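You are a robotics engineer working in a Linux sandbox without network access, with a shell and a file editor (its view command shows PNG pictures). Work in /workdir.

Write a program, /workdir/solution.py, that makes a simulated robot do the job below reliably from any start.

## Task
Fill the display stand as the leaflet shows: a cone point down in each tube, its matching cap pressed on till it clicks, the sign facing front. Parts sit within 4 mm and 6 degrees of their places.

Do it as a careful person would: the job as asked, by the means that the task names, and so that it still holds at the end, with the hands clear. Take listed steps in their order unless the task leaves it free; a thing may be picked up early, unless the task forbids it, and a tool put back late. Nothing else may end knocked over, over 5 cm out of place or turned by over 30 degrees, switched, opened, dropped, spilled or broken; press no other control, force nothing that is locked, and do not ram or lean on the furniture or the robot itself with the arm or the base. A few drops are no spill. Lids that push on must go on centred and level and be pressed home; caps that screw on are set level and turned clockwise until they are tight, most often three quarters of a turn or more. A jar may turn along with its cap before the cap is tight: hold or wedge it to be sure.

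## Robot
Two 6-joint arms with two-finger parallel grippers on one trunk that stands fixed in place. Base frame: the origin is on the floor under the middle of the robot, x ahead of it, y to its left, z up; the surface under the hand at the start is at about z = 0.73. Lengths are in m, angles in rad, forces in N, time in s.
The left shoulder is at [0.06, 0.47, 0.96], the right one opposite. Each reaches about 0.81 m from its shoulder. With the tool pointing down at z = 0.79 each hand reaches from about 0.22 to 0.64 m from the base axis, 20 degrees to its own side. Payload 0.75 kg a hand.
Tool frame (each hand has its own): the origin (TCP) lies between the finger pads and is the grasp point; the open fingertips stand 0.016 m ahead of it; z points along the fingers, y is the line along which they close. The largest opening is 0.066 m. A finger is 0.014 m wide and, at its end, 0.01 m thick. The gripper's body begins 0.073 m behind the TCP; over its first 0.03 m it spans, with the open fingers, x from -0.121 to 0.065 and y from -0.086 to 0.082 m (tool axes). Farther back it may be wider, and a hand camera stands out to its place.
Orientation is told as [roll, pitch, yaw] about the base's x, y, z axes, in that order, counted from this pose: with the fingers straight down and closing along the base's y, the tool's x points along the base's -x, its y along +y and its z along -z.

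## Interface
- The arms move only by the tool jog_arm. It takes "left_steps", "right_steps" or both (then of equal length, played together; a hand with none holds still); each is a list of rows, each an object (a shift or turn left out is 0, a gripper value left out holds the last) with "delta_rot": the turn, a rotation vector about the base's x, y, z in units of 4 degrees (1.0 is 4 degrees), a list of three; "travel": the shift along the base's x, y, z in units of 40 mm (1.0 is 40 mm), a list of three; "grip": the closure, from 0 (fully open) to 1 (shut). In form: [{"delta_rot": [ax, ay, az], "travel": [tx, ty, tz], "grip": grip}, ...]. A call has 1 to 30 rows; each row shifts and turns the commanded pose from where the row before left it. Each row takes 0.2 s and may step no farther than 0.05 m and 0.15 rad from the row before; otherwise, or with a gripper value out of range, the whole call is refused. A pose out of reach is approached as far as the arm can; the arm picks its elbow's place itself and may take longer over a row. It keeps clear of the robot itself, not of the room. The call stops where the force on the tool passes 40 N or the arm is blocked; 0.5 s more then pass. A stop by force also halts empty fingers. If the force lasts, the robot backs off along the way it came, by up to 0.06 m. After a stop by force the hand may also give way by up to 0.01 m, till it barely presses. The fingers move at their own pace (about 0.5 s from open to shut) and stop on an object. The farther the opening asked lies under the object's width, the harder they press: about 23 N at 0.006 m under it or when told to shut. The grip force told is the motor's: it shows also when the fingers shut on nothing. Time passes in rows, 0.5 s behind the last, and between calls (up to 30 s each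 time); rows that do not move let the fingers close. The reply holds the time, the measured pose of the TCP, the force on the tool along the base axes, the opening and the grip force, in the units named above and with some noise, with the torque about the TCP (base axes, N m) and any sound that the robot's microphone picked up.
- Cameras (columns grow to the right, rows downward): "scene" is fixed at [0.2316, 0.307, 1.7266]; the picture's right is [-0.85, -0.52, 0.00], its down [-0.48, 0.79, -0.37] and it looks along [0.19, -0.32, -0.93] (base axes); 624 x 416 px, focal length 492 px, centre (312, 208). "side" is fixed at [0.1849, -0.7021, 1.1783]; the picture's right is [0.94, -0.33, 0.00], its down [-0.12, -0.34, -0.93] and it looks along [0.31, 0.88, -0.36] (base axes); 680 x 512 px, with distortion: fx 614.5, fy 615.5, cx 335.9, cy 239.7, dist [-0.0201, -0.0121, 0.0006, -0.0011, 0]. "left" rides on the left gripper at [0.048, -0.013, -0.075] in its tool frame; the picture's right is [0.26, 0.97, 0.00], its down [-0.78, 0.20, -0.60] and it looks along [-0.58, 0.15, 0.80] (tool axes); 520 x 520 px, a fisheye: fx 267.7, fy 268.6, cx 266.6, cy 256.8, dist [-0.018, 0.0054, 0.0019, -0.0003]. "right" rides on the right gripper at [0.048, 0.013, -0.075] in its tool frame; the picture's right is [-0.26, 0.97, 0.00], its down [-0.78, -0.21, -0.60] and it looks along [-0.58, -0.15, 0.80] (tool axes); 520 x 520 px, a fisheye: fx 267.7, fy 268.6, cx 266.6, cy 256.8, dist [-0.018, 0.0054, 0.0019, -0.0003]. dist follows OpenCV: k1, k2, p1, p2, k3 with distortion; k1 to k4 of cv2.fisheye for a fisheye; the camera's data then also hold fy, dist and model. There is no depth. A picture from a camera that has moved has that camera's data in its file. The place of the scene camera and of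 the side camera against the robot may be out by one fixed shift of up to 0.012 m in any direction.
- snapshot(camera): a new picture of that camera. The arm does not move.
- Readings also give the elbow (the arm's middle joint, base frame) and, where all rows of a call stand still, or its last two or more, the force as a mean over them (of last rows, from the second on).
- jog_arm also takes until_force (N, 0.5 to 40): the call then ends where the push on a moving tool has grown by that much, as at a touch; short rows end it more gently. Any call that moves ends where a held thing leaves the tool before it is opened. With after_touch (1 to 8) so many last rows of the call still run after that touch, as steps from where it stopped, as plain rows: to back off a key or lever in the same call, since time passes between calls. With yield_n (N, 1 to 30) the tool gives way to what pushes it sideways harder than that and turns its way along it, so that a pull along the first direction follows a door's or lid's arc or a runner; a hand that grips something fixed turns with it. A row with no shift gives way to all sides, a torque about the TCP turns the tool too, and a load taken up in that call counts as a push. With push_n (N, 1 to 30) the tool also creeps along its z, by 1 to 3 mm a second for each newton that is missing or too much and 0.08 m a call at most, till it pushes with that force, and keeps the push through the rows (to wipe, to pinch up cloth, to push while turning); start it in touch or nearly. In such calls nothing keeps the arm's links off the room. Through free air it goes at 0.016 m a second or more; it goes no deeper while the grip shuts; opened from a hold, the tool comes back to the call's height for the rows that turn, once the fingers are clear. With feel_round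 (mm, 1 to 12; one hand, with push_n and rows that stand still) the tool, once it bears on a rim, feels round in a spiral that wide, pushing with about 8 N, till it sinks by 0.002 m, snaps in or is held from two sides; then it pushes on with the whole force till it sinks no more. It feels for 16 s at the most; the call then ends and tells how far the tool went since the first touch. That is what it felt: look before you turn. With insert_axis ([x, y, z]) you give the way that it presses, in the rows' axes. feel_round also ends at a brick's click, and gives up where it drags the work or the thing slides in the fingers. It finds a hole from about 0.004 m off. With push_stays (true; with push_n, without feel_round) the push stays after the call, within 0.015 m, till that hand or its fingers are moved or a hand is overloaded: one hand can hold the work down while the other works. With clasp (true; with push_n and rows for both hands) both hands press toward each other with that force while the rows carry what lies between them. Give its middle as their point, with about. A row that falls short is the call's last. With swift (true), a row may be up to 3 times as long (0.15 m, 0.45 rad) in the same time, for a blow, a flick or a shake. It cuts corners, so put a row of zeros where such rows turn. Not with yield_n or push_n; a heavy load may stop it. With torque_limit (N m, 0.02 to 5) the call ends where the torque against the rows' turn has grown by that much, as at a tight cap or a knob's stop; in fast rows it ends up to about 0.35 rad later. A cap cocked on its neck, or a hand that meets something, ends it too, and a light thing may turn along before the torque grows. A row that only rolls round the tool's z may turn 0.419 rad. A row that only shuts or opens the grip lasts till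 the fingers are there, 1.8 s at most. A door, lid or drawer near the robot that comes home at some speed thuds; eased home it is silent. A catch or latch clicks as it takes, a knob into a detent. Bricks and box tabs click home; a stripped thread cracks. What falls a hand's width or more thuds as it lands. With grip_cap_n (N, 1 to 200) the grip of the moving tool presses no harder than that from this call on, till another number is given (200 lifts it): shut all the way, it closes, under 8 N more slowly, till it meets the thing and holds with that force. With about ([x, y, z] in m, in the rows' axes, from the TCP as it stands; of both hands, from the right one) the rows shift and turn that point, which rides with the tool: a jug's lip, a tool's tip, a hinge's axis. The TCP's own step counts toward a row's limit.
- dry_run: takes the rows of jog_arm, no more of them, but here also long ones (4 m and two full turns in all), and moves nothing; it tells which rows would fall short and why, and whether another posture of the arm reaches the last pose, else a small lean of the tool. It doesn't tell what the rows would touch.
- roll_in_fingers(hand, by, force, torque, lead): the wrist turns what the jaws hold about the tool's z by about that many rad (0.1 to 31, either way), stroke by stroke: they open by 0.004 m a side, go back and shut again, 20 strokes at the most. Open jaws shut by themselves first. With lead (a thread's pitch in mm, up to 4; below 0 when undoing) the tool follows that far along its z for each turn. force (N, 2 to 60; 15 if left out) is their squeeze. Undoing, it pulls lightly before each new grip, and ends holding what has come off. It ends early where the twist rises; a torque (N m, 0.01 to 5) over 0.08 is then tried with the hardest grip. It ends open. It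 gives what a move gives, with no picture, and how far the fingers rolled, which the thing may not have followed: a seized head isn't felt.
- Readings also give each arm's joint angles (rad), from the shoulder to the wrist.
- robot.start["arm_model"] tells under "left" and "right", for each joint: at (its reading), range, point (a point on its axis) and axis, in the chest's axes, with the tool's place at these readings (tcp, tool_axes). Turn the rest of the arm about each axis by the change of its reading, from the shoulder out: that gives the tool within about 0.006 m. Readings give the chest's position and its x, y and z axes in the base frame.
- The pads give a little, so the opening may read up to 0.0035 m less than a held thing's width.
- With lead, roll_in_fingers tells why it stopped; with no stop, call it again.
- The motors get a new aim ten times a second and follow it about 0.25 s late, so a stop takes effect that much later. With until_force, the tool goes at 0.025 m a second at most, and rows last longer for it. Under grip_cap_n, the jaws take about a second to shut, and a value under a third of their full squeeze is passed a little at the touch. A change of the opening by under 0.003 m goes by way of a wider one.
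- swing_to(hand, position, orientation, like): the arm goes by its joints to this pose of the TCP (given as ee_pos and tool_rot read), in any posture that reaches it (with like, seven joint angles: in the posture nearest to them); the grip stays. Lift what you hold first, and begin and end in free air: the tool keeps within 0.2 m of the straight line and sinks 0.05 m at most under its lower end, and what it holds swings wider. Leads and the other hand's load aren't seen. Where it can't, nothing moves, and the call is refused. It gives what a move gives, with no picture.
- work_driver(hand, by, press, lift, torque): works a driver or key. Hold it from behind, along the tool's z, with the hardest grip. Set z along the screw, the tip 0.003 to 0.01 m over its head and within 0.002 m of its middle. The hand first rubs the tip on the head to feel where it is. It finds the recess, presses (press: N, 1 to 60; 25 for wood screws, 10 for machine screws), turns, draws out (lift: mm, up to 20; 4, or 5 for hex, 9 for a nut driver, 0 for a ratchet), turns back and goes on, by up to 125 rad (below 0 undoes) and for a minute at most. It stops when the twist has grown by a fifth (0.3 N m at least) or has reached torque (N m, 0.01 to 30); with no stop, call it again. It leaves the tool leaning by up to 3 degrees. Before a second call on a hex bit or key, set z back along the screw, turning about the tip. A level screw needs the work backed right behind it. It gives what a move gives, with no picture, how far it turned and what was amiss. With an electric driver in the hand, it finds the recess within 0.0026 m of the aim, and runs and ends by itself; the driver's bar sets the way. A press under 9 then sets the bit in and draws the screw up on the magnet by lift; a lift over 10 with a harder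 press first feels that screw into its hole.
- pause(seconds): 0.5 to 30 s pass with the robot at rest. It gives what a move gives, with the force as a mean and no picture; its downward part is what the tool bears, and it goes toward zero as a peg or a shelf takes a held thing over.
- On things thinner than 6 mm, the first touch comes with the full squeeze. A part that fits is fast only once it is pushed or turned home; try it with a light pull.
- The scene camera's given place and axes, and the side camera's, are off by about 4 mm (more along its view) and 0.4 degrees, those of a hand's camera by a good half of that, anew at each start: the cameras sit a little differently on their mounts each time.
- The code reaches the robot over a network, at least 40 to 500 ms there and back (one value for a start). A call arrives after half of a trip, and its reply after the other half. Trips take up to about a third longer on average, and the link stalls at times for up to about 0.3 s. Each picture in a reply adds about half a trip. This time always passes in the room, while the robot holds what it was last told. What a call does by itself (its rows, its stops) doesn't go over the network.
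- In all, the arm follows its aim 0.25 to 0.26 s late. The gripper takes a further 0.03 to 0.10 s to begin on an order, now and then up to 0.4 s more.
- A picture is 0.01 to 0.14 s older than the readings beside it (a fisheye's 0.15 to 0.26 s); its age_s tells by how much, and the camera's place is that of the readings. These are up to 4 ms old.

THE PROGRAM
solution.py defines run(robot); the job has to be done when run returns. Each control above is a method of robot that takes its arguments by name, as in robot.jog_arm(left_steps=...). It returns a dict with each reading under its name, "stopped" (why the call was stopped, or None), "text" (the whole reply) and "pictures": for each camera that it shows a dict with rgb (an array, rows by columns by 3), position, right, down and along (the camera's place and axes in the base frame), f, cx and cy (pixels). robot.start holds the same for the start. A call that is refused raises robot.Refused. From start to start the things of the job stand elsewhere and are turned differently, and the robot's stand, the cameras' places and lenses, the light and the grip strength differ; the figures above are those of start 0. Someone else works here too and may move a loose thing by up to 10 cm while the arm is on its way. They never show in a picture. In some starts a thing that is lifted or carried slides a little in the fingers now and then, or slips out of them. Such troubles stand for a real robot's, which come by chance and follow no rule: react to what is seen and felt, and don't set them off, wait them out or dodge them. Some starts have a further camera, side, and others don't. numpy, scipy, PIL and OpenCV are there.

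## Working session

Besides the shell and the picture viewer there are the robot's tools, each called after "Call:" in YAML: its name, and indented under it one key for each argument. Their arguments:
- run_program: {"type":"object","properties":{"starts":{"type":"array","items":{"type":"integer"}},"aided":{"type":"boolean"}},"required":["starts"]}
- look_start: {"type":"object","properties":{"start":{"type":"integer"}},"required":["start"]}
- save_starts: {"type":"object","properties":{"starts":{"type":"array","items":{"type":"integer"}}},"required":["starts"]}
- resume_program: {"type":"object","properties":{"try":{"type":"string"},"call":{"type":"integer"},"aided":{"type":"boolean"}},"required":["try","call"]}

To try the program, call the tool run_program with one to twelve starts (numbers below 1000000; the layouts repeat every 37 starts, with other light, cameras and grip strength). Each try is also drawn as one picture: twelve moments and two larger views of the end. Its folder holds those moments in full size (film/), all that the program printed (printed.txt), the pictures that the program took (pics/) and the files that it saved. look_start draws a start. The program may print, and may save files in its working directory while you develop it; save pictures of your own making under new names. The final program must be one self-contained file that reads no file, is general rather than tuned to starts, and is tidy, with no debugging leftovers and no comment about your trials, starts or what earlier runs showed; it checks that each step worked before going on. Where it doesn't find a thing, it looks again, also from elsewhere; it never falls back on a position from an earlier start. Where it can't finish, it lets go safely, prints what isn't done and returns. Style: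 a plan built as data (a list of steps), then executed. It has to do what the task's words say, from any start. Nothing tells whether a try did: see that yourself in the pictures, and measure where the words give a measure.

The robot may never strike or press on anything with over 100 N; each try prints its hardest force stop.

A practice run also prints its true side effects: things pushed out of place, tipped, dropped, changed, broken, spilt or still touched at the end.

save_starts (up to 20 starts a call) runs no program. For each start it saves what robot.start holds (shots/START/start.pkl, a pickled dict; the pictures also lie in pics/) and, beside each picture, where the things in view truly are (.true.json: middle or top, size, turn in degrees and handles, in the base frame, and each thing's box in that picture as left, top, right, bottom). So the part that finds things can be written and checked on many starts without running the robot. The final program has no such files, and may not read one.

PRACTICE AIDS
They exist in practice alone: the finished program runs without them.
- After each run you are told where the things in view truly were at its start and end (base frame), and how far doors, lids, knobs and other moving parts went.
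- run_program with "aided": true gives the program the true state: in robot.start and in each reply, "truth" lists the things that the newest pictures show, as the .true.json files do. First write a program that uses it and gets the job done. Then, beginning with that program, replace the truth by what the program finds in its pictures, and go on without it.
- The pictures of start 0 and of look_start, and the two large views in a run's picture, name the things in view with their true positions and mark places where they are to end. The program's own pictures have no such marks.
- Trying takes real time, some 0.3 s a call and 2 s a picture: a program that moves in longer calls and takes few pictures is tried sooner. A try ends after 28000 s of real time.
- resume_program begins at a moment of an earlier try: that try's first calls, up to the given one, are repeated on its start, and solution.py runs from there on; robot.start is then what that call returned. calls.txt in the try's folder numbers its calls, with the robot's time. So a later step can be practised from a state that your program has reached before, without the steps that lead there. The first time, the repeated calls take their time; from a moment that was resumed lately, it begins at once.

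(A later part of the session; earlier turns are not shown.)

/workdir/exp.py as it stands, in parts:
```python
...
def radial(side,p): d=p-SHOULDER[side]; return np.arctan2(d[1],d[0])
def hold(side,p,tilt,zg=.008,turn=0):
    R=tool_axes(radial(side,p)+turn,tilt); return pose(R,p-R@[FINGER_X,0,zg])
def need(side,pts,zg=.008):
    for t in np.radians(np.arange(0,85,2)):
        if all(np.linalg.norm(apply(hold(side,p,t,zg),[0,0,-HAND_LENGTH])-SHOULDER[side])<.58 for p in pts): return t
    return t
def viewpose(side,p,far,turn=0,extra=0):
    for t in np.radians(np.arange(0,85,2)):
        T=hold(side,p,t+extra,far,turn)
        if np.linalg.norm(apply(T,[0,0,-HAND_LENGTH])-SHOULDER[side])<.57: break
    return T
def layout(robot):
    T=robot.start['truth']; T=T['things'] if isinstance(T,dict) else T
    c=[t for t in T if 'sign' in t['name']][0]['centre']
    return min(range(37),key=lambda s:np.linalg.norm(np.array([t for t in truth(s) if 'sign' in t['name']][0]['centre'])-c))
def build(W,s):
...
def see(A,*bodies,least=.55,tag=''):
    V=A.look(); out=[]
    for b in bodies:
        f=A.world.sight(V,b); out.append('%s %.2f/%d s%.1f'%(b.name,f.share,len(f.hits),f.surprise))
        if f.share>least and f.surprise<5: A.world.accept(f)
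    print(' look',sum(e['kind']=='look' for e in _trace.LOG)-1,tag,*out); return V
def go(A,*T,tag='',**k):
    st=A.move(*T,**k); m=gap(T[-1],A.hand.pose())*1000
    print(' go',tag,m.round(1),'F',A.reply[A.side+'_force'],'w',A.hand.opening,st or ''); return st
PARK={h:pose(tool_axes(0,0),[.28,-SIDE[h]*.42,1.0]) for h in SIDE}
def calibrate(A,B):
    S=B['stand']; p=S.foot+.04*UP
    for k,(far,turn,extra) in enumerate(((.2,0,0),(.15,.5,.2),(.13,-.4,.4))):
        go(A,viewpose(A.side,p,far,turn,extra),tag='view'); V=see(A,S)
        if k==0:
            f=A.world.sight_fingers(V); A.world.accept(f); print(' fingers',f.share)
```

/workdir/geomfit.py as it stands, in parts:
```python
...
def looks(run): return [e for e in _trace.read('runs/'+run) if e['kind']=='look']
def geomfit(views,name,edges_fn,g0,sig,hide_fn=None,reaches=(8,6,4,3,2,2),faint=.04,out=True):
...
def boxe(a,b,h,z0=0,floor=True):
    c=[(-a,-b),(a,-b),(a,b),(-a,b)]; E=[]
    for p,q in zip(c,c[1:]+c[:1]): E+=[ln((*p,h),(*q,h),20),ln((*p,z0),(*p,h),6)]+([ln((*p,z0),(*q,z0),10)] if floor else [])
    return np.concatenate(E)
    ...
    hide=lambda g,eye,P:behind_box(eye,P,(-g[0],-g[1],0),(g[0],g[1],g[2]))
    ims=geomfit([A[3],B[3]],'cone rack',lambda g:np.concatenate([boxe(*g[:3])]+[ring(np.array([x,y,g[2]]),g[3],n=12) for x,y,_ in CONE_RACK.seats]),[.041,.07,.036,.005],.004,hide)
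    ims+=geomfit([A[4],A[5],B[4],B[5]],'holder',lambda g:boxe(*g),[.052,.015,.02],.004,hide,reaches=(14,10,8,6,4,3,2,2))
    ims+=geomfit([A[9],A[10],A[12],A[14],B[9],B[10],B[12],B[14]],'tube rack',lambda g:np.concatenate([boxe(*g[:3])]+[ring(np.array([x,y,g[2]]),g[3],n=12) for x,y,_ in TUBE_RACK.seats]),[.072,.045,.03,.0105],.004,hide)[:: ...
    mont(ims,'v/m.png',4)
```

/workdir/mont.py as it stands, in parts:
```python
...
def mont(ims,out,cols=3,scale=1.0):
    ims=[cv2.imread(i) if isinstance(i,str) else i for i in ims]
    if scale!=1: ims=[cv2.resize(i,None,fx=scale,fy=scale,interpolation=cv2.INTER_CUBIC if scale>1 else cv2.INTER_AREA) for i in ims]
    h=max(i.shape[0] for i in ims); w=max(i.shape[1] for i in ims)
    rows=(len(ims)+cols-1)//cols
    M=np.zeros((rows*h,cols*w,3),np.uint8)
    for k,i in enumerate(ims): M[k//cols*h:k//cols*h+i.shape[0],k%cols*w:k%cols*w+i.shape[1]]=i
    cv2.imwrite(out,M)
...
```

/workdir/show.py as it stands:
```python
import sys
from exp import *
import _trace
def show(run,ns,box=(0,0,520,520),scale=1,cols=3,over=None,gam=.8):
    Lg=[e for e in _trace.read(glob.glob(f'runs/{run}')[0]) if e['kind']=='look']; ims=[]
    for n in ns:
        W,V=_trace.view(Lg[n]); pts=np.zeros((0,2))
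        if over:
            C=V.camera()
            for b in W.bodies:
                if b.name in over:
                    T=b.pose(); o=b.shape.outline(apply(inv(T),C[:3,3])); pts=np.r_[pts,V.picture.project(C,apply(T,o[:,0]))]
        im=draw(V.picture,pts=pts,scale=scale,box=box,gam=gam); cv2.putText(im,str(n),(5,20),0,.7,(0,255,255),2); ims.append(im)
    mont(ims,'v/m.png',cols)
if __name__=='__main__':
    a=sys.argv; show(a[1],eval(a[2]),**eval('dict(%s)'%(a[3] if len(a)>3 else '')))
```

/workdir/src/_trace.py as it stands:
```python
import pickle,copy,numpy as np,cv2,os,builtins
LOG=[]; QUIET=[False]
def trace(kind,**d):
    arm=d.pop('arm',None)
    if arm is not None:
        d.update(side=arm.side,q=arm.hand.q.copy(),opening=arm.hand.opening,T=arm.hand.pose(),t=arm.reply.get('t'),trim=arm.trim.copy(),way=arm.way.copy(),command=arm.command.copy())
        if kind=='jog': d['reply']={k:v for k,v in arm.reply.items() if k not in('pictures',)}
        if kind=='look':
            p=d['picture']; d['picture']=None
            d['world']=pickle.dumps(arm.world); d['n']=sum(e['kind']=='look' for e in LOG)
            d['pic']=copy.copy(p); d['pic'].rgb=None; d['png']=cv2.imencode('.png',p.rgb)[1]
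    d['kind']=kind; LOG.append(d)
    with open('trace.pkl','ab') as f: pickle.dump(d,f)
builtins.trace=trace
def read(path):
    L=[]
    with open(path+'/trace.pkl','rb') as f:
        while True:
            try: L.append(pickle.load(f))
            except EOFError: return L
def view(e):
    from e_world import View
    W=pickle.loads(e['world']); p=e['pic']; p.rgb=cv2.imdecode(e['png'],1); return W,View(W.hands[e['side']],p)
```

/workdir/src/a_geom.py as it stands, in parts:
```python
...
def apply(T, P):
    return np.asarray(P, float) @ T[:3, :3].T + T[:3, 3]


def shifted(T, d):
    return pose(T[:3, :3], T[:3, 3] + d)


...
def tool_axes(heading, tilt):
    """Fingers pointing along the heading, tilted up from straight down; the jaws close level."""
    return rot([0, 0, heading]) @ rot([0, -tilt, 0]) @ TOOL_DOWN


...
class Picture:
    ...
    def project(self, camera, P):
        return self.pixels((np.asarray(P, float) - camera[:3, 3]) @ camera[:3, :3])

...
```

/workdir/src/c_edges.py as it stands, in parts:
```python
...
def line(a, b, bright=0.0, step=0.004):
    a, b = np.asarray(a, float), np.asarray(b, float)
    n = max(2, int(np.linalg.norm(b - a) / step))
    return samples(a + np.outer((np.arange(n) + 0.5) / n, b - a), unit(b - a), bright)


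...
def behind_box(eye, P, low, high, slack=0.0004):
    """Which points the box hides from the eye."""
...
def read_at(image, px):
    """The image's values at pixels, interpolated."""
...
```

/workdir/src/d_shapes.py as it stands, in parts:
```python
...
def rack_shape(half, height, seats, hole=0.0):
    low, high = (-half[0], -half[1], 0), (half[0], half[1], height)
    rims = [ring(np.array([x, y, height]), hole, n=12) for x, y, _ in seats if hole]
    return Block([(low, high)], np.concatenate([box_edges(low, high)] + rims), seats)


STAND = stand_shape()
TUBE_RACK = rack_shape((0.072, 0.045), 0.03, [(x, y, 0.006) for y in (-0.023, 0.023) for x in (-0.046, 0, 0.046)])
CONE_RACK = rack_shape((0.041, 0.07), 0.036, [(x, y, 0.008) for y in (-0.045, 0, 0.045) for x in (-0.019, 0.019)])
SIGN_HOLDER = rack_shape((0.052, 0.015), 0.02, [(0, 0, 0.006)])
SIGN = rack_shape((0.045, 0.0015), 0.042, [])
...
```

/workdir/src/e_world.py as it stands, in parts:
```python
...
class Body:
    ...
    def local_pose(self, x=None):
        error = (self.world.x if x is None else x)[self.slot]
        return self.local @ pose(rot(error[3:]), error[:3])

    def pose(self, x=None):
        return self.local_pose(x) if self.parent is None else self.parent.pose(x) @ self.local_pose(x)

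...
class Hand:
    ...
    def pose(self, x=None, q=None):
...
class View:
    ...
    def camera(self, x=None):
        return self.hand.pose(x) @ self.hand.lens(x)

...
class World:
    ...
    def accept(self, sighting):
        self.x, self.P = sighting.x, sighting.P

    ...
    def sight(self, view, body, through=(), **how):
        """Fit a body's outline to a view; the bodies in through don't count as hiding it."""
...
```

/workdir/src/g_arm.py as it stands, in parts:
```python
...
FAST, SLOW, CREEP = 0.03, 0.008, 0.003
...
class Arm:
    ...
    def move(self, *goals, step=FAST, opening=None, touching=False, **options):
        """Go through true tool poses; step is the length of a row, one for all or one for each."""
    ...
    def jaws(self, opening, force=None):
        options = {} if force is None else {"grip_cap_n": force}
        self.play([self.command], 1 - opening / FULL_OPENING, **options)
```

View /workdir/v/m.png

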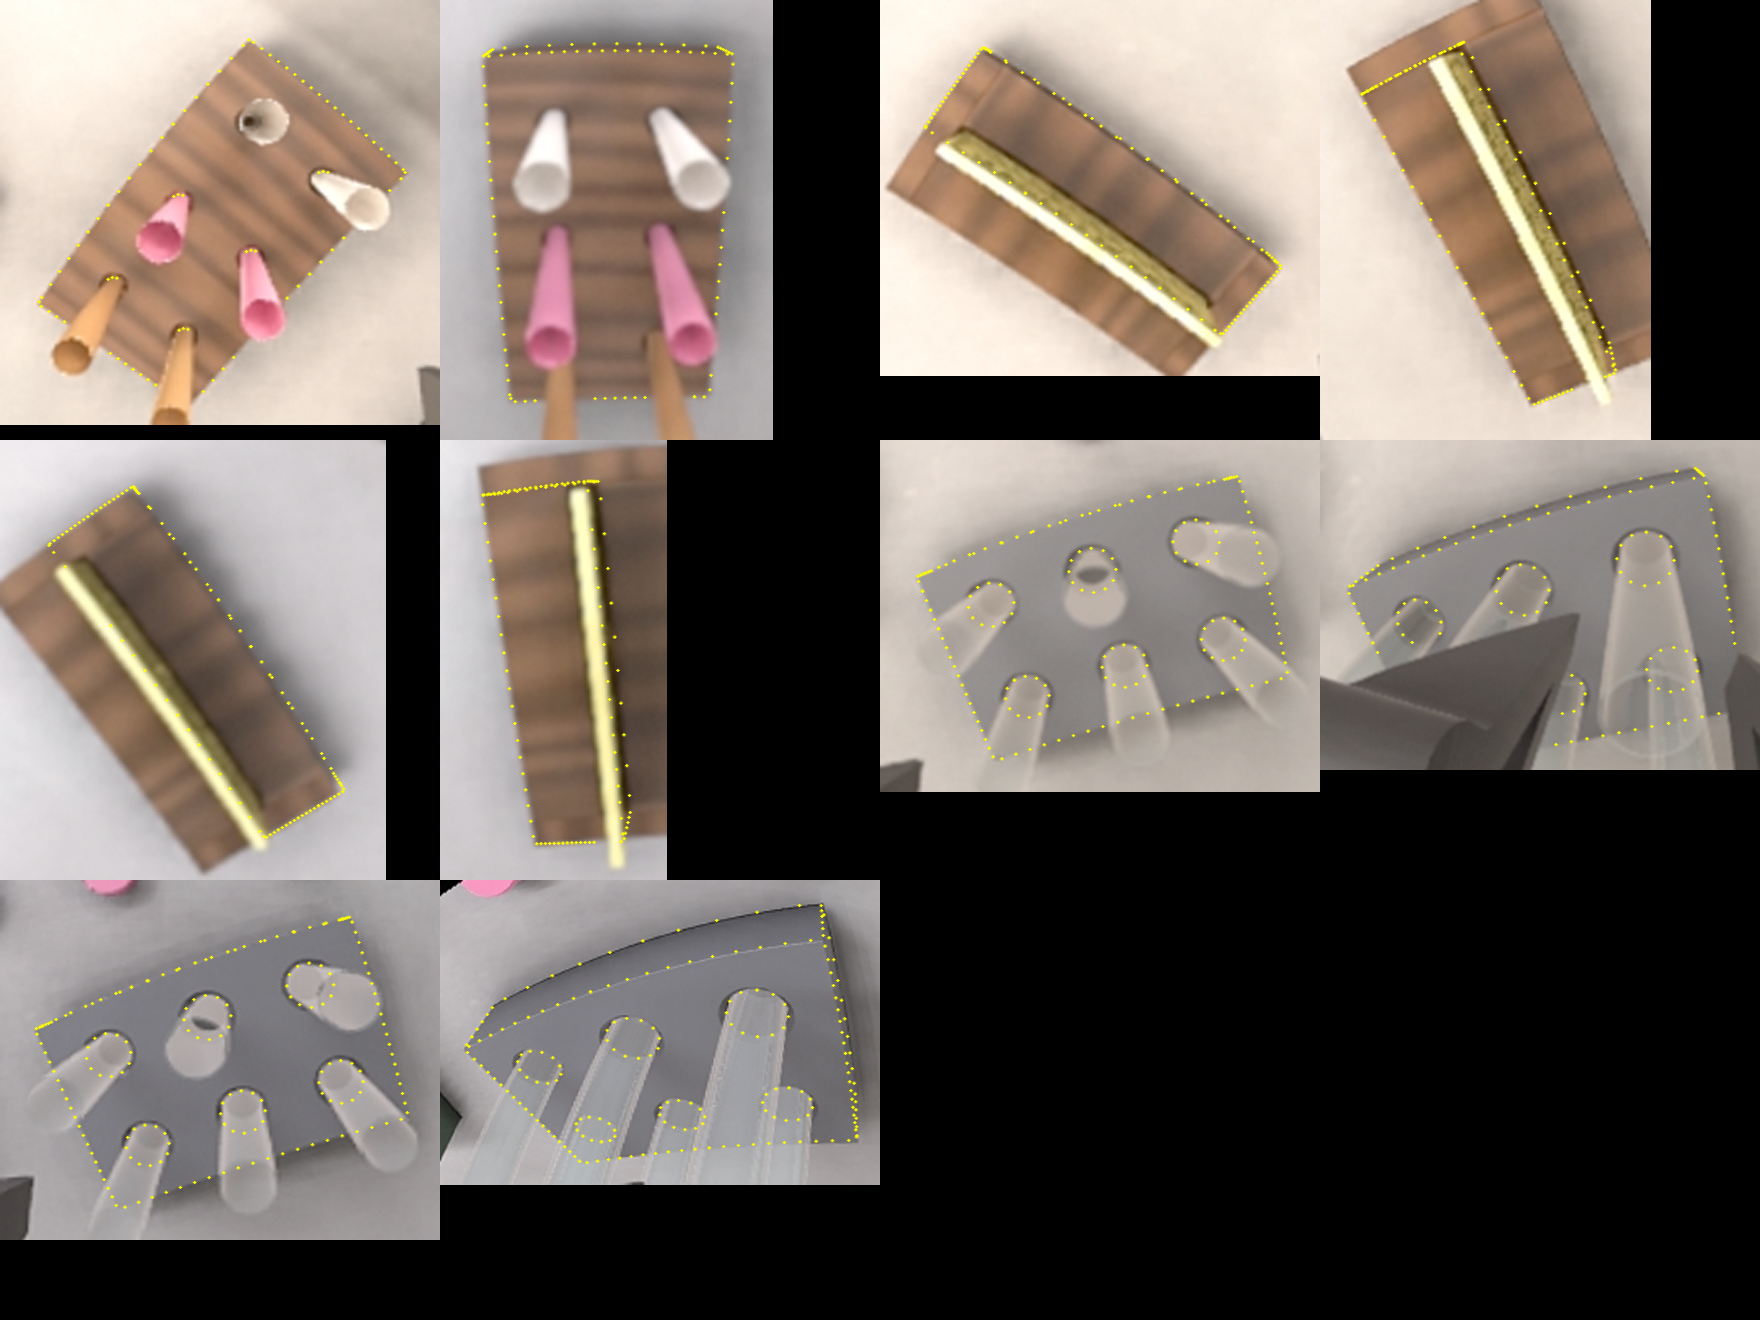

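```bash
cd /workdir && cat > t22.py <<'E'
from geomfit import *
A,B=looks('008_start7'),looks('008_start29')
hide=lambda g,eye,P:behind_box(eye,P,(-g[0],-g[1],0),(g[0],g[1],g[2]))
import e_world
def he(g): return np.concatenate([boxe(*g[:3]),boxe(g[3],g[4],g[5],g[2],False)])
W0=World.hidden; World.hidden=lambda s,eye,P,but=():W0(s,eye,P,but=list(but)+[b for b in s.bodies if b.name=='sign'])
S0=World.sight
class F: share=0
def nosight(s,V,b): f=F(); f.x=s.x; return f
World.sight=nosight
ims=geomfit([A[4],A[5],B[4],B[5]],'holder',he,[.055,.024,.02,.045,.0015,.048],[.004,.004,.004,.0005,.0005,.0005],lambda g,eye,P:hide(g,eye,P)|behind_box(eye,P,(-g[3],-g[4],0),(g[3],g[4],g[5])),reaches=(6,6,4,3,2,2))
World.sight=S0
for e in (A[2],A[8],B[8],A[15]):
    W,V=_trace.view(e); b=W.bodies[0]; W.accept(W.sight(V,b))
    u,v=np.meshgrid(np.arange(-80,80,.2)/1000,np.arange(-30,-66,-.2)/1000)
    im=read_at(V.picture.rgb,V.picture.project(V.camera(),apply(b.pose(),np.dstack([u,v,u*0+.016]))))[:,:,::-1].copy(); im=(255*(im/255)**.6).astype(np.uint8)
    for a in (-50,-45,45,50): cv2.line(im,(400+5*a,0),(400+5*a,180),(255,255,0),1)
    for a in (-40,-48,-56): cv2.line(im,(0,(-30-a)*5),(130,(-30-a)*5),(255,255,0),1);cv2.line(im,(350,(-30-a)*5),(400,(-30-a)*5),(255,255,0),1)
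    print(apply(inv(b.pose()),V.camera()[:3,3])); ims.append(im)
mont(ims[:4],'v/a.png',4); mont(ims[4:],'v/b.png',2); mont(['v/a.png','v/b.png'],'v/m.png',1)
E
python t22.py
```

```text
holder [54.88 25.19 14.38 44.65  1.66 47.96] med 0.11Traceback (most recent call last):
  File "/workdir/t22.py", line 14, in <module>
    W,V=_trace.view(e); b=W.bodies[0]; W.accept(W.sight(V,b))
        ^^^^^^
NameError: name '_trace' is not defined. Did you mean: 'trace'?
```

View /workdir/v/m.png

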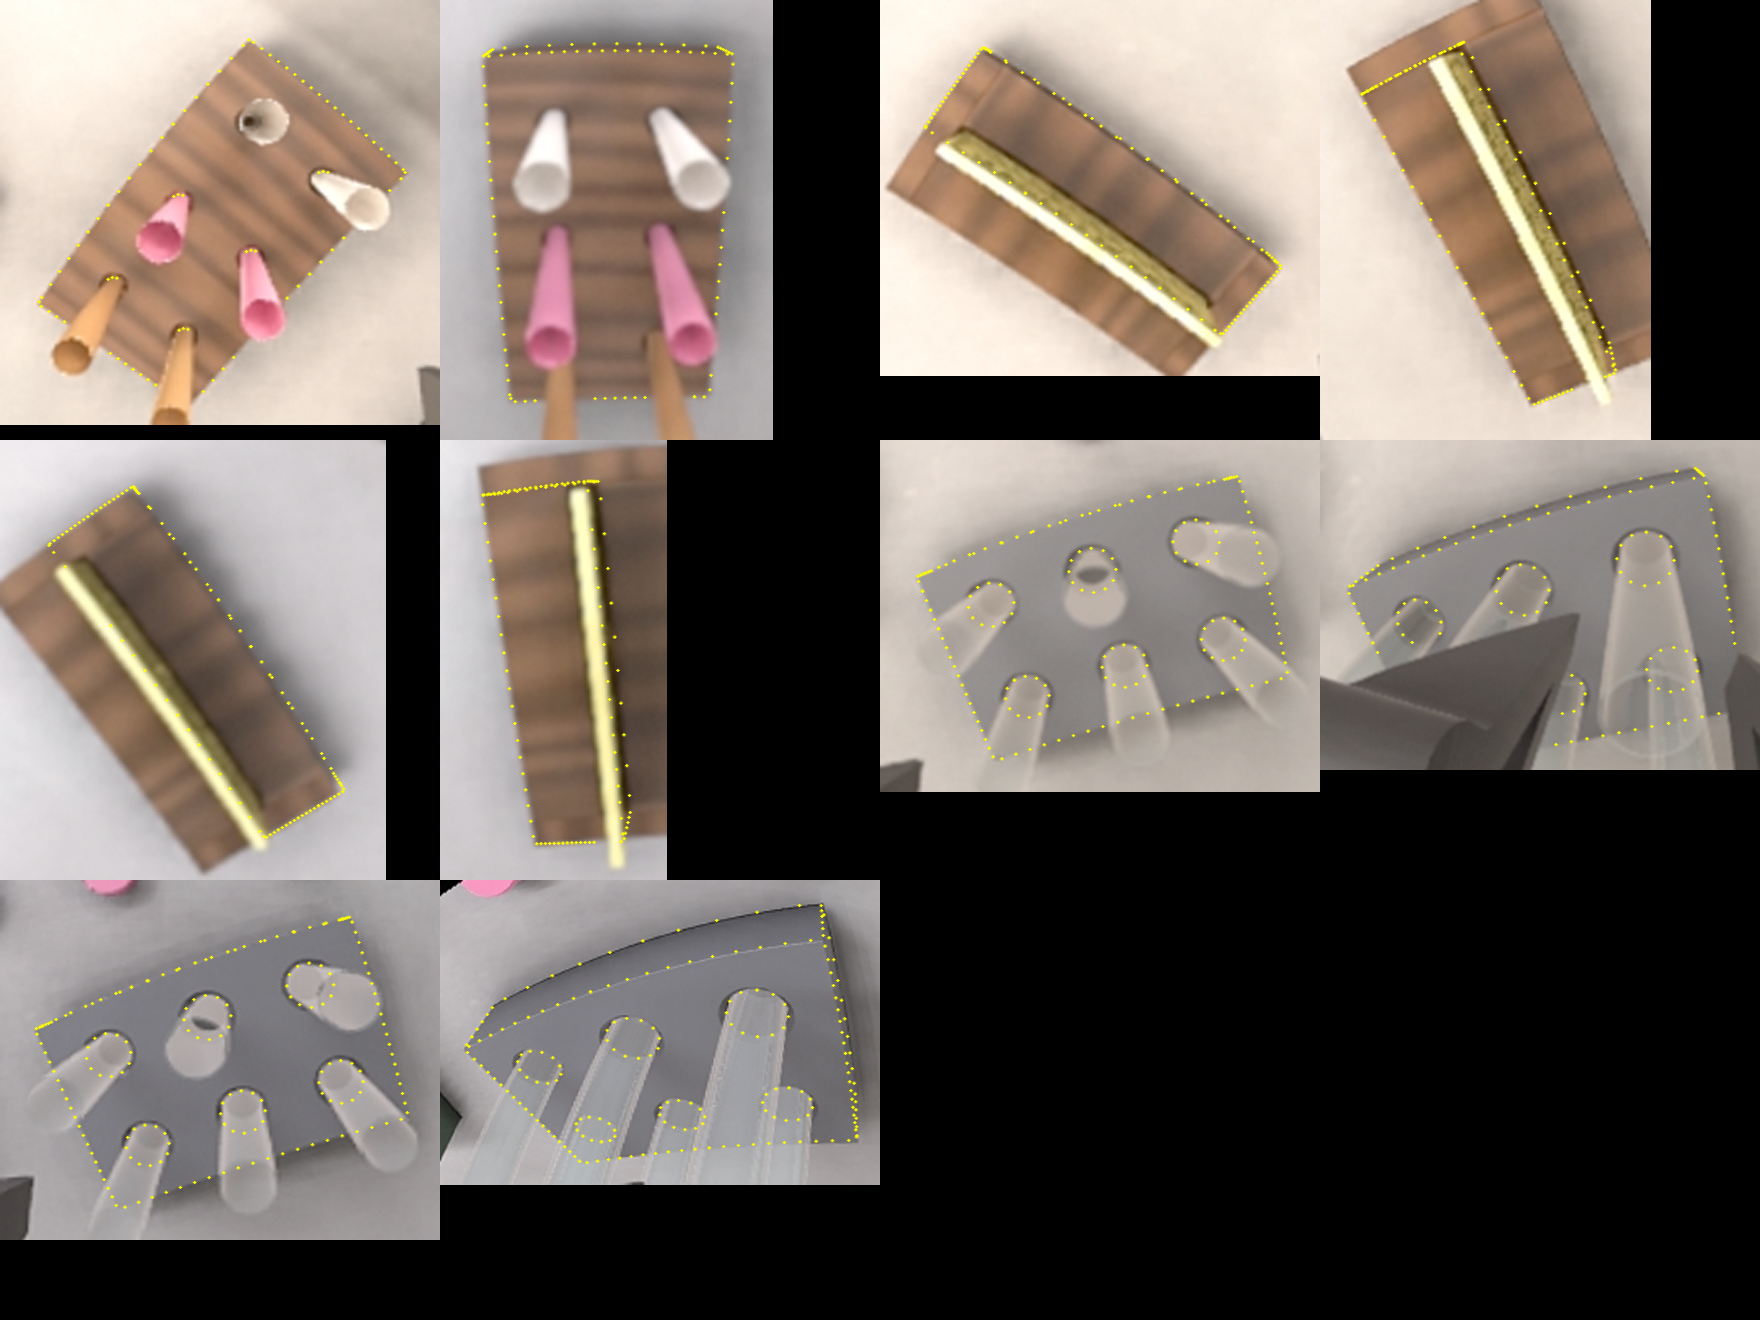

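```bash
cd /workdir && mv src/_trace.py src/tracer.py && sed -i 's/\b_trace\b/tracer/g' exp.py show.py geomfit.py t22.py && python t22.py
```

```text
holder [54.88 25.19 14.38 44.65  1.66 47.96] med 0.11
[ 0.045  -0.1126  0.2122]
[-0.1232 -0.0254  0.2107]
[-0.1075 -0.0645  0.2109]
[0.0136 0.0013 0.2504]
```

View /workdir/v/m.png

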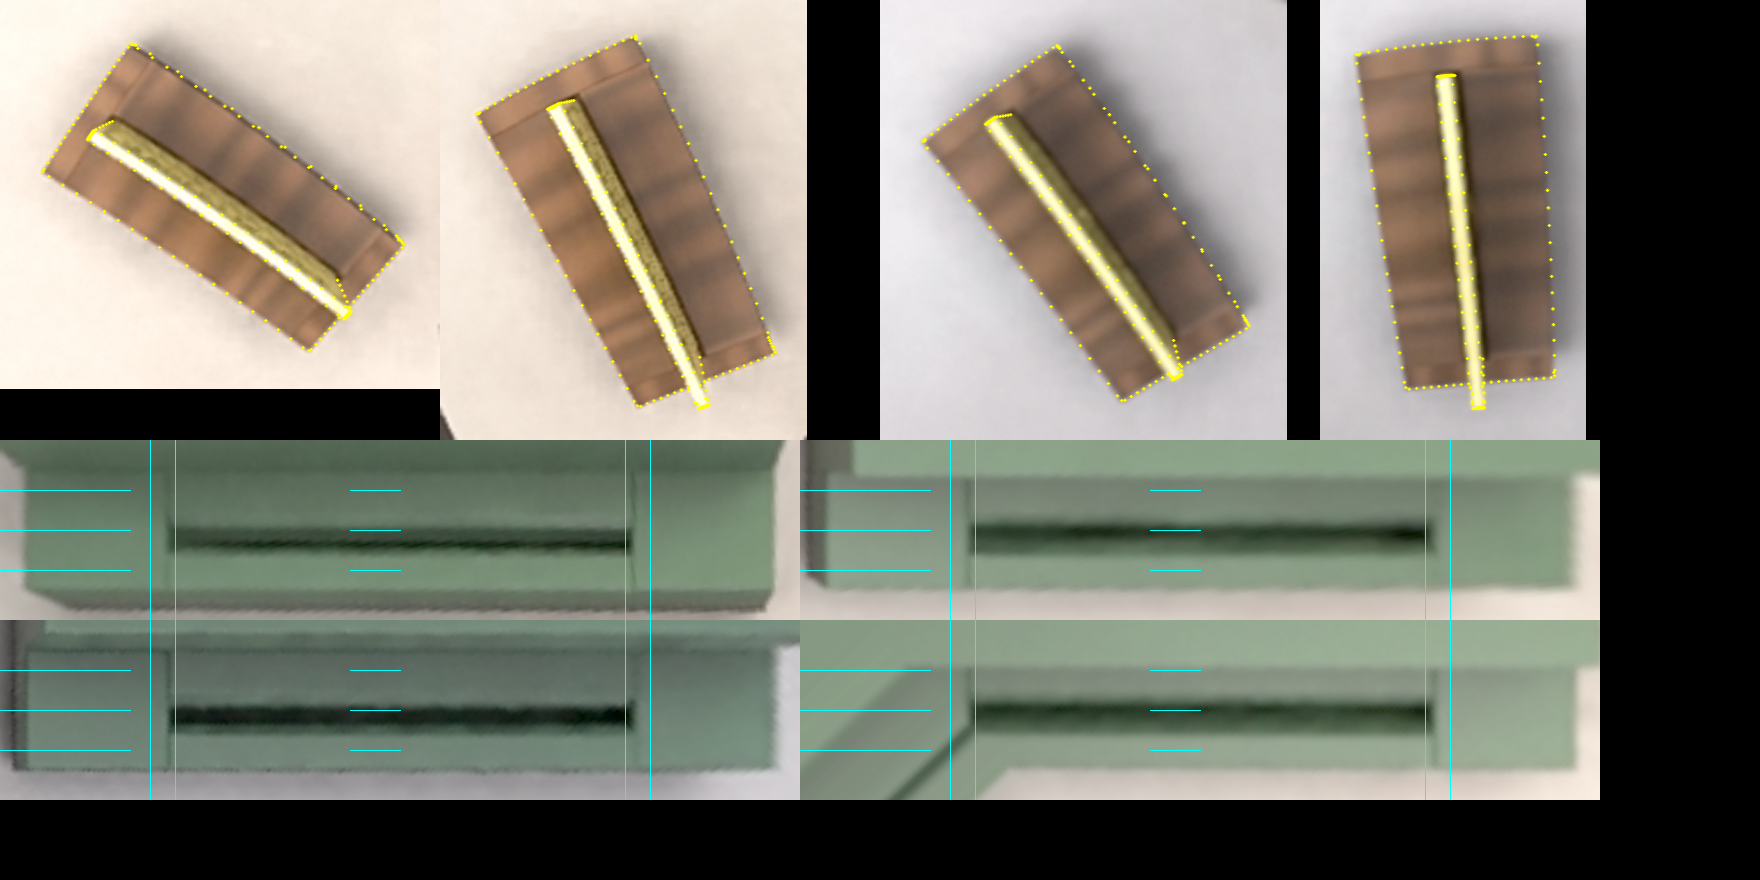

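```bash
cd /workdir && python - <<'E'
p='/workdir/src/d_shapes.py'; s=open(p).read()
s=s.replace("rack_shape((0.072, 0.045), 0.03, [(x, y, 0.006) for y in (-0.023, 0.023) for x in (-0.046, 0, 0.046)])","rack_shape((0.072, 0.048), 0.0305, [(x, y, 0.006) for y in (-0.023, 0.023) for x in (-0.046, 0, 0.046)], 0.01)")
s=s.replace("rack_shape((0.041, 0.07), 0.036,","rack_shape((0.0417, 0.0712), 0.034,")
s=s.replace("rack_shape((0.052, 0.015), 0.02,","rack_shape((0.055, 0.025), 0.0148,")
open(p,'w').write(s)
E
cat >> exp.py <<'E'
def sound(A): return [l for l in A.reply['text'].split('\n') if 'sound' in l.lower() or 'click' in l.lower() or 'heard' in l.lower()]
def pick(A,part,rack,tilt,depth,opening,force,zg=.008,lift=.13):
    G=lambda up:hold(A.side,part.top+(up-depth)*UP,tilt,zg)
    bs=[rack] if rack else []
    if part.name!='tube': bs+=[part]
    go(A,G(lift),G(.035),opening=opening,tag='hover'); see(A,*bs)
    go(A,G(.02),G(0),step=SLOW,tag='at')
    A.jaws(0,force); print('grip',A.hand.opening,A.squeeze)
    part.put(A.hand,inv(A.hand.pose())@part.pose(),[.001,.001,.001,.015,.015,1e-5])
    T=A.hand.pose(); go(A,shifted(T,.035*UP),shifted(T,lift*UP),step=[CREEP*2,FAST],tag='lift')
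def over(A,part,foot,tilt):
    Rm=tool_axes(radial(A.side,foot),tilt); return pose(Rm,foot-Rm@part.local_pose()[:3,3])
E
cat > solution.py <<'E'
import sys; sys.path.insert(0,'/workdir')
from exp import *
def run(robot):
    W=World(); s=layout(robot); B=build(W,s); A={h:Arm(robot,W,h) for h in SIDE}; L,R=A['left'],A['right']; S=B['stand']
    for h in SIDE: A[h].move(PARK[h])
    calibrate(R,B); R.move(shifted(R.hand.pose(),.05*UP),PARK['right'])
    calibrate(L,B)
    go(L,shifted(L.hand.pose(),.04*UP),viewpose('left',B['tube rack'].foot+.03*UP,.2)); see(L,B['tube rack'])
    tube=sorted(B['tubes'],key=lambda b:np.linalg.norm(b.foot-SHOULDER['left']))[0]
    seat=STAND.seats[1]; sw=lambda:apply(S.pose(),seat)
    tilt=need('left',[tube.top+.12*UP,sw()+.25*UP]); print('tilt',np.degrees(tilt))
    pick(L,tube,B['tube rack'],tilt,.015,.036,20)
    P=lambda up:over(L,tube,sw()+up*UP,tilt)
    go(L,P(.13),P(.05),P(.04),step=[FAST,FAST,SLOW],tag='over'); see(L,S,tube); print(W.x[tube.slot]*1000)
    go(L,P(.034),step=SLOW)
    go(L,P(.02),step=CREEP,touching=True,tag='in'); see(L,S)
    go(L,P(-.004),step=CREEP*2,touching=True,tag='down'); print(sound(L)); see(L,S)
    L.jaws(.036); tube.put(S,pose(None,seat),[.0005,.0005,.003,.01,.01,1e-5]); see(L,S,tube)
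    go(L,shifted(L.hand.pose(),.04*UP),step=SLOW); see(L,S,tube); print('seat',W.x[tube.slot]*1000)
    L.move(shifted(L.hand.pose(),.08*UP),PARK['left'])
    # cone
    cone=B['cones'][4]; tilt=need('right',[cone.top+.12*UP,sw()+.25*UP]); print('tilt',np.degrees(tilt))
    go(R,viewpose('right',B['cone rack'].foot+.03*UP,.2)); see(R,B['cone rack'])
    pick(R,cone,B['cone rack'],tilt,.012,.03,6)
    P=lambda up:over(R,cone,tube.top+up*UP,tilt)
    go(R,P(.025),P(.01),step=[FAST,SLOW],tag='over'); see(R,S,cone); print(W.x[cone.slot]*1000)
    go(R,P(-.04),step=SLOW); see(R,S,cone)
    go(R,P(-.08),step=SLOW,touching=True); see(R,S,cone)
    R.jaws(.03); print(sound(R)); cone.put(S,pose(None,seat+.002*UP),[.001]*6); see(R,S,tube)
    go(R,shifted(R.hand.pose(),.04*UP)); see(R,S,tube)
    R.move(shifted(R.hand.pose(),.06*UP),PARK['right'])
    # cap
    cap=[c for c in B['caps'] if 'brown' in c.colour][0]; tilt=need('left',[cap.top,cap.top+.2*UP,sw()+.2*UP]); print('tilt',np.degrees(tilt))
    pick(L,cap,None,tilt,.005,.045,30,lift=.17)
    P=lambda up:over(L,cap,tube.top+up*UP,tilt)
    go(L,P(.05),P(.02),P(.01),step=[FAST,FAST,SLOW],tag='over'); see(L,S,cap); print(W.x[cap.slot]*1000)
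    go(L,P(.003),step=CREEP); see(L,S)
    for up in (-.003,-.008,-.012,-.016,-.02,-.025):
        st=go(L,P(up),step=CREEP,touching=True,tag='press %g'%up); print(sound(L)); 
        if st or sound(L): break
    print(L.reply['text']); see(L,S)
    L.jaws(.045); go(L,shifted(L.hand.pose(),.04*UP)); see(L,S)
E
echo
```

```text
(no output)
```

Call:
run_program:
  starts: [7,29]
  aided: true

```text
start 7: the program ran to its end; ended at 126 s after 71 calls; force stops 0; side effects: none; picture: runs/009_start7/film.png
truly, at the start (base frame, m): display stand middle [0.362, 0.084, 0.758], turned -80.0 degrees; clear tube middle [0.432, 0.334, 0.795], turned -82.0 degrees; brown cone middle [0.366, -0.127, 0.792], turned -93.0 degrees; clear tube middle [0.438, 0.289, 0.795], turned -82.0 degrees; white cone middle [0.276, -0.121, 0.792], turned -93.0 degrees; clear tube middle [0.445, 0.243, 0.795], turned -82.0 degrees; pink cone middle [0.321, -0.124, 0.792], turned -93.0 degrees; clear tube middle [0.477, 0.341, 0.795], turned -82.0 degrees; brown cone middle [0.364, -0.165, 0.792], turned -93.0 degrees; clear tube middle [0.484, 0.295, 0.795], turned -82.0 degrees; white cone middle [0.274, -0.159, 0.792], turned -93.0 degrees; clear tube middle [0.49, 0.25, 0.795], turned -82.0 degrees; pink cone middle [0.319, -0.162, 0.792], turned -93.0 degrees; sign middle [0.372, -0.294, 0.757], turned -113.0 degrees; brown cap middle [0.202, 0.17, 0.738], turned -70.0 degrees; white cap middle [0.342, 0.37, 0.738], turned -105.0 degrees
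truly, at the end (base frame, m): display stand middle [0.362, 0.084, 0.758], turned -80.0 degrees; clear tube middle [0.349, 0.082, 0.797], turned -117.0 degrees; brown cone middle [0.35, 0.082, 0.796], turned -84.0 degrees; clear tube middle [0.438, 0.289, 0.795], turned -82.0 degrees; white cone middle [0.276, -0.121, 0.792], turned -93.0 degrees; clear tube middle [0.445, 0.243, 0.795], turned -82.0 degrees; pink cone middle [0.321, -0.124, 0.792], turned -93.0 degrees; clear tube middle [0.477, 0.341, 0.795], turned -82.0 degrees; brown cone middle [0.364, -0.165, 0.792], turned -93.0 degrees; clear tube middle [0.484, 0.295, 0.795], turned -82.0 degrees; white cone middle [0.274, -0.159, 0.792], turned -93.0 degrees; clear tube middle [0.49, 0.25, 0.795], turned -82.0 degrees; pink cone middle [0.319, -0.162, 0.792], turned -93.0 degrees; sign middle [0.372, -0.294, 0.757], turned -113.0 degrees; brown cap middle [0.202, 0.17, 0.738], turned -70.0 degrees; white cap middle [0.342, 0.37, 0.738], turned -105.0 degrees
w 0.0119 
 go over [  1.4  -0.8  15.7  20.5 -13.8   2.3] F [4.2, 8.3, 3.1] w 0.0119 
 look 15  stand 0.99/242 s0.7 cone 0.84/50 s2.8
[ -0.9817  -0.3787   2.3974 -11.3772   5.6318  -0.    ]
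 go  [ 0.1 -0.6 -2.4 -0.9  1.3  0.7] F [2.2, 3.7, 4.2] w 0.0119 
 look 16  stand 0.99/258 s1.2 cone 0.71/35 s0.6
 go  [ 1.8 -0.8 -0.3 -6.4 -0.8 -3.5] F [1.2, 4.4, 3.3] w 0.0119 
 look 17  stand 0.99/258 s0.9 cone 0.90/21 s0.5
[]
 look 18  stand 0.98/256 s0.9 tube 0.81/52 s1.5
 go  [ 1.3 -0.2 -0.5 -5.7 -2.4 -2. ] F [-0.5, -0.9, -6.2] w 0.0303 
 look 19  stand 0.97/283 s0.9 tube 0.92/52 s0.4
tilt 0.0
 go hover [ 4.2  1.3 69.2 -1.8  3.9  1.1] F [1.9, -1.8, 4.2] w 0.0453 
 look 20  cap 0.48/52 s1.5
 go at [ -2.2   3.1 104.8  22.3  40.9  -2.7] F [1.2, -1.6, 4.7] w 0.0453 
grip 0.0 20.7
 go lift [ 15.1 -38.3  62.   21.5  44.3  19. ] F [-4.1, 9.2, -6.6] w 0.0 
 go over [ -7.   -3.4 -20.5  55.1 140.6   5.3] F [9.5, -10.8, 3.1] w 0.0 
 look 21  stand 0.98/240 s1.0 cap 0.33/52 s2.1
[0. 0. 0. 0. 0. 0.]
 go  [ -8.2  -5.8  23.1 -35.5  78.9  -9.8] F [12.4, -14.2, 3.9] w 0.0 
 look 22  stand 0.97/281 s0.8
 go press -0.003 [-10.9   2.2   1.7  20.2  54.7 -24.3] F [9.3, -11.1, 2.6] w 0.0 
[]
 go press -0.008 [-11.6   0.4  13.6   4.5  44.7 -36.6] F [8.7, -12.5, 2.1] w 0.0 
[]
 go press -0.012 [-14.1   5.7  -0.3  27.9  56.8 -38.8] F [2.1, -4.7, 4.6] w 0.0 
[]
 go press -0.016 [-14.6   4.3   1.5  18.6  61.4 -40.2] F [-1.7, 1.1, 2.2] w 0.0 
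[]
 go press -0.02 [-15.3   6.7  -0.8  28.3  59.7 -39.3] F [-0.5, 1.1, 2.2] w 0.0 
[]
 go press -0.025 [-15.1   4.    2.9  13.7  58.1 -44.9] F [-2.5, 2.2, 0.1] w 0.0 
[]
t: 122.9
left_ee_pos: [0.3241, 0.0809, 0.9542]
left_tool_rot: [-0.056, 0.01, -0.972]
left_force: [-2.5, 2.2, 0.1]
left_moment: [0.18, 0.22, -0.07]
left_grip_width: 0.0
left_gripper_force: 21.1
left_joint angles: [0.951, 0.424, 0.0, 1.333, 0.056, 1.398, -0.031]
left_elbow: [0.163, 0.3251, 1.2081]
right_ee_pos: [0.2807, -0.4281, 0.9972]
right_tool_rot: [-0.063, -0.002, 0.085]
right_force: [2.9, 0.3, -0.3]
right_moment: [-0.01, -0.07, -0.01]
right_grip_width: 0.0303
right_gripper_force: 0.1
right_joint angles: [0.244, -0.417, 0.0, 2.196, -0.065, 1.374, 0.171]
right_elbow: [-0.0044, -0.4814, 1.2604]
left joints allow a turn about the tool's z of: [2.967, -2.967]
chest position: [0.0, 0.0001, 0.9598]
chest axes: [[1.0, 0.0, 0.0], [0.0, 1.0, 0.0], [0.0, 0.0, 1.0]]
 look 23  stand 0.97/250 s0.9
 go  [ -8.    0.7  18.7  11.5  38.7 -11.4] F [-3.2, 5.3, -6.0] w 0.0446 
 look 24  stand 0.98/316 s2.0

start 29: the program ran to its end; ended at 127 s after 71 calls; force stops 0; side effects: none; picture: runs/009_start29/film.png
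truly, at the start (base frame, m): display stand middle [0.495, 0.02, 0.758], turned -95.0 degrees; clear tube middle [0.494, 0.292, 0.795], turned -81.0 degrees; brown cone middle [0.616, -0.143, 0.792], turned -75.0 degrees; clear tube middle [0.501, 0.247, 0.795], turned -81.0 degrees; white cone middle [0.529, -0.166, 0.792], turned -75.0 degrees; clear tube middle [0.508, 0.202, 0.795], turned -81.0 degrees; pink cone middle [0.572, -0.155, 0.792], turned -75.0 degrees; clear tube middle [0.539, 0.3, 0.795], turned -81.0 degrees; brown cone middle [0.625, -0.18, 0.792], turned -75.0 degrees; clear tube middle [0.546, 0.254, 0.795], turned -81.0 degrees; white cone middle [0.538, -0.203, 0.792], turned -75.0 degrees; clear tube middle [0.553, 0.209, 0.795], turned -81.0 degrees; pink cone middle [0.582, -0.192, 0.792], turned -75.0 degrees; sign middle [0.348, -0.256, 0.757], turned -125.0 degrees; brown cap middle [0.317, 0.139, 0.738], turned -114.0 degrees; white cap middle [0.423, 0.301, 0.738], turned -81.0 degrees
truly, at the end (base frame, m): display stand middle [0.495, 0.02, 0.758], turned -95.0 degrees; clear tube middle [0.483, 0.022, 0.797], turned -108.0 degrees; brown cone middle [0.484, 0.023, 0.797], turned -55.0 degrees; clear tube middle [0.501, 0.247, 0.795], turned -81.0 degrees; white cone middle [0.529, -0.166, 0.792], turned -75.0 degrees; clear tube middle [0.508, 0.202, 0.795], turned -81.0 degrees; pink cone middle [0.572, -0.155, 0.792], turned -75.0 degrees; clear tube middle [0.539, 0.3, 0.795], turned -81.0 degrees; brown cone middle [0.625, -0.181, 0.792], turned -74.0 degrees; clear tube middle [0.546, 0.254, 0.795], turned -81.0 degrees; white cone middle [0.538, -0.203, 0.792], turned -75.0 degrees; clear tube middle [0.553, 0.209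, 0.795], turned -81.0 degrees; pink cone middle [0.582, -0.192, 0.792], turned -75.0 degrees; sign middle [0.348, -0.256, 0.757], turned -125.0 degrees; brown cap middle [0.479, 0.023, 0.858], turned -105.0 degrees; white cap middle [0.423, 0.301, 0.738], turned -81.0 degrees
0.1  -0.5   6.4   6.  -10.7  -3.3] F [12.1, 12.7, 2.9] w 0.0116 
 look 15  stand 0.97/206 s1.0 cone 0.58/50 s2.7
[ 0.2029 -1.8862 -1.1437 22.5004  2.6518 -0.    ]
 go  [-0.4  0.7  2.1  6.4 -2.4 -1.8] F [1.6, 2.9, 4.5] w 0.0116 
 look 16  stand 0.98/223 s1.0 cone 0.69/36 s0.6
 go  [ 0.3  0.7  1.1 -0.3 -4.9  7.3] F [2.2, 2.7, 4.8] w 0.0116 
 look 17  stand 0.95/237 s0.9 cone 0.59/22 s0.2
[]
 look 18  stand 0.93/239 s1.1 tube 0.63/54 s0.5
 go  [-1.   0.2 -2.  -4.8  3.4  1.3] F [-1.3, -2.0, -6.4] w 0.0296 
 look 19  stand 0.96/246 s3.6 tube 0.78/54 s1.1
tilt 20.0
 go hover [ 2.2  1.9  1.2 -1.  -0.1  3.5] F [1.3, -3.8, 3.4] w 0.0452 
 look 20  cap 0.98/52 s4.2
 go at [ 1.6  0.6  2.9  2.   0.1 -0.9] F [-8.4, 11.7, 14.8] w 0.0452 
grip 0.0228 26.6
 go lift [ 0.6  1.2 -3.3  2.1  3.2 -3.6] F [0.3, 2.1, -5.9] w 0.0228 
 go over [ 2.4  2.1 -3.2  0.4  3.5 12.8] F [2.9, -5.1, 4.0] w 0.0228 
 look 21  stand 1.00/273 s0.5 cap 0.96/28 s2.8
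[-0.1656 -1.8491  1.9631 -7.9307 -6.5918 -0.    ]
 go  [ 1.2  0.6 -0.3 -4.   2.5  6.9] F [15.4, -16.8, -0.5] w 0.0228 
 look 22  stand 0.99/269 s0.8
 go press -0.003 [ 0.8  0.3  2.6 -5.2 -2.1  4.2] F [3.8, -3.8, 4.8] w 0.0228 
[]
 go press -0.008 [ 0.5  0.1  0.8  0.3 -3.3  1. ] F [-0.5, 2.3, 4.4] w 0.0228 
[]
 go press -0.012 [ 0.7 -1.   4.7 -4.5 -5.5  2.6] F [2.0, -2.0, 6.2] w 0.0228 
[]
 go press -0.016 [  4.   -1.7   8.  -17.6 -15.3   2.3] F [5.9, -7.4, 9.7] w 0.0228 
[]
 go press -0.02 [  4.   -2.   11.8 -16.3 -20.6   3. ] F [-1.7, 3.0, 9.6] w 0.0228 
[]
 go press -0.025 [  5.   -3.5  16.4 -27.2 -25.3   3.9] F [-0.3, 0.5, 10.9] w 0.0228 
[]
t: 124.0
left_ee_pos: [0.4903, 0.0192, 0.8663]
left_tool_rot: [0.011, -0.353, -0.77]
left_force: [-0.3, 0.5, 10.9]
left_moment: [-0.14, -0.23, 0.03]
left_grip_width: 0.0228
left_gripper_force: 26.6
left_joint angles: [0.817, 0.831, 0.0, 0.958, -0.031, 1.002, 0.061]
left_elbow: [0.2394, 0.2793, 1.1209]
right_ee_pos: [0.2826, -0.4231, 1.0055]
right_tool_rot: [-0.012, -0.012, 0.031]
right_force: [4.0, 1.1, -0.9]
right_moment: [0.03, -0.04, -0.02]
right_grip_width: 0.0296
right_gripper_force: 0.1
right_joint angles: [0.22, -0.426, 0.0, 2.173, -0.014, 1.386, 0.19]
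right_elbow: [-0.0093, -0.4861, 1.257]
left joints allow a turn about the tool's z of: [2.967, -2.967]
chest position: [-0.0001, 0.0001, 0.9602]
chest axes: [[1.0, 0.0, 0.0002], [0.0, 1.0, 0.0], [-0.0002, 0.0, 1.0]]
 look 23  stand 1.00/261 s1.3
 go  [-0.5 -0.  -0.8  1.1  1.9 -0.5] F [-1.9, 1.3, -6.6] w 0.0449 
 look 24  stand 0.97/276 s0.8
```

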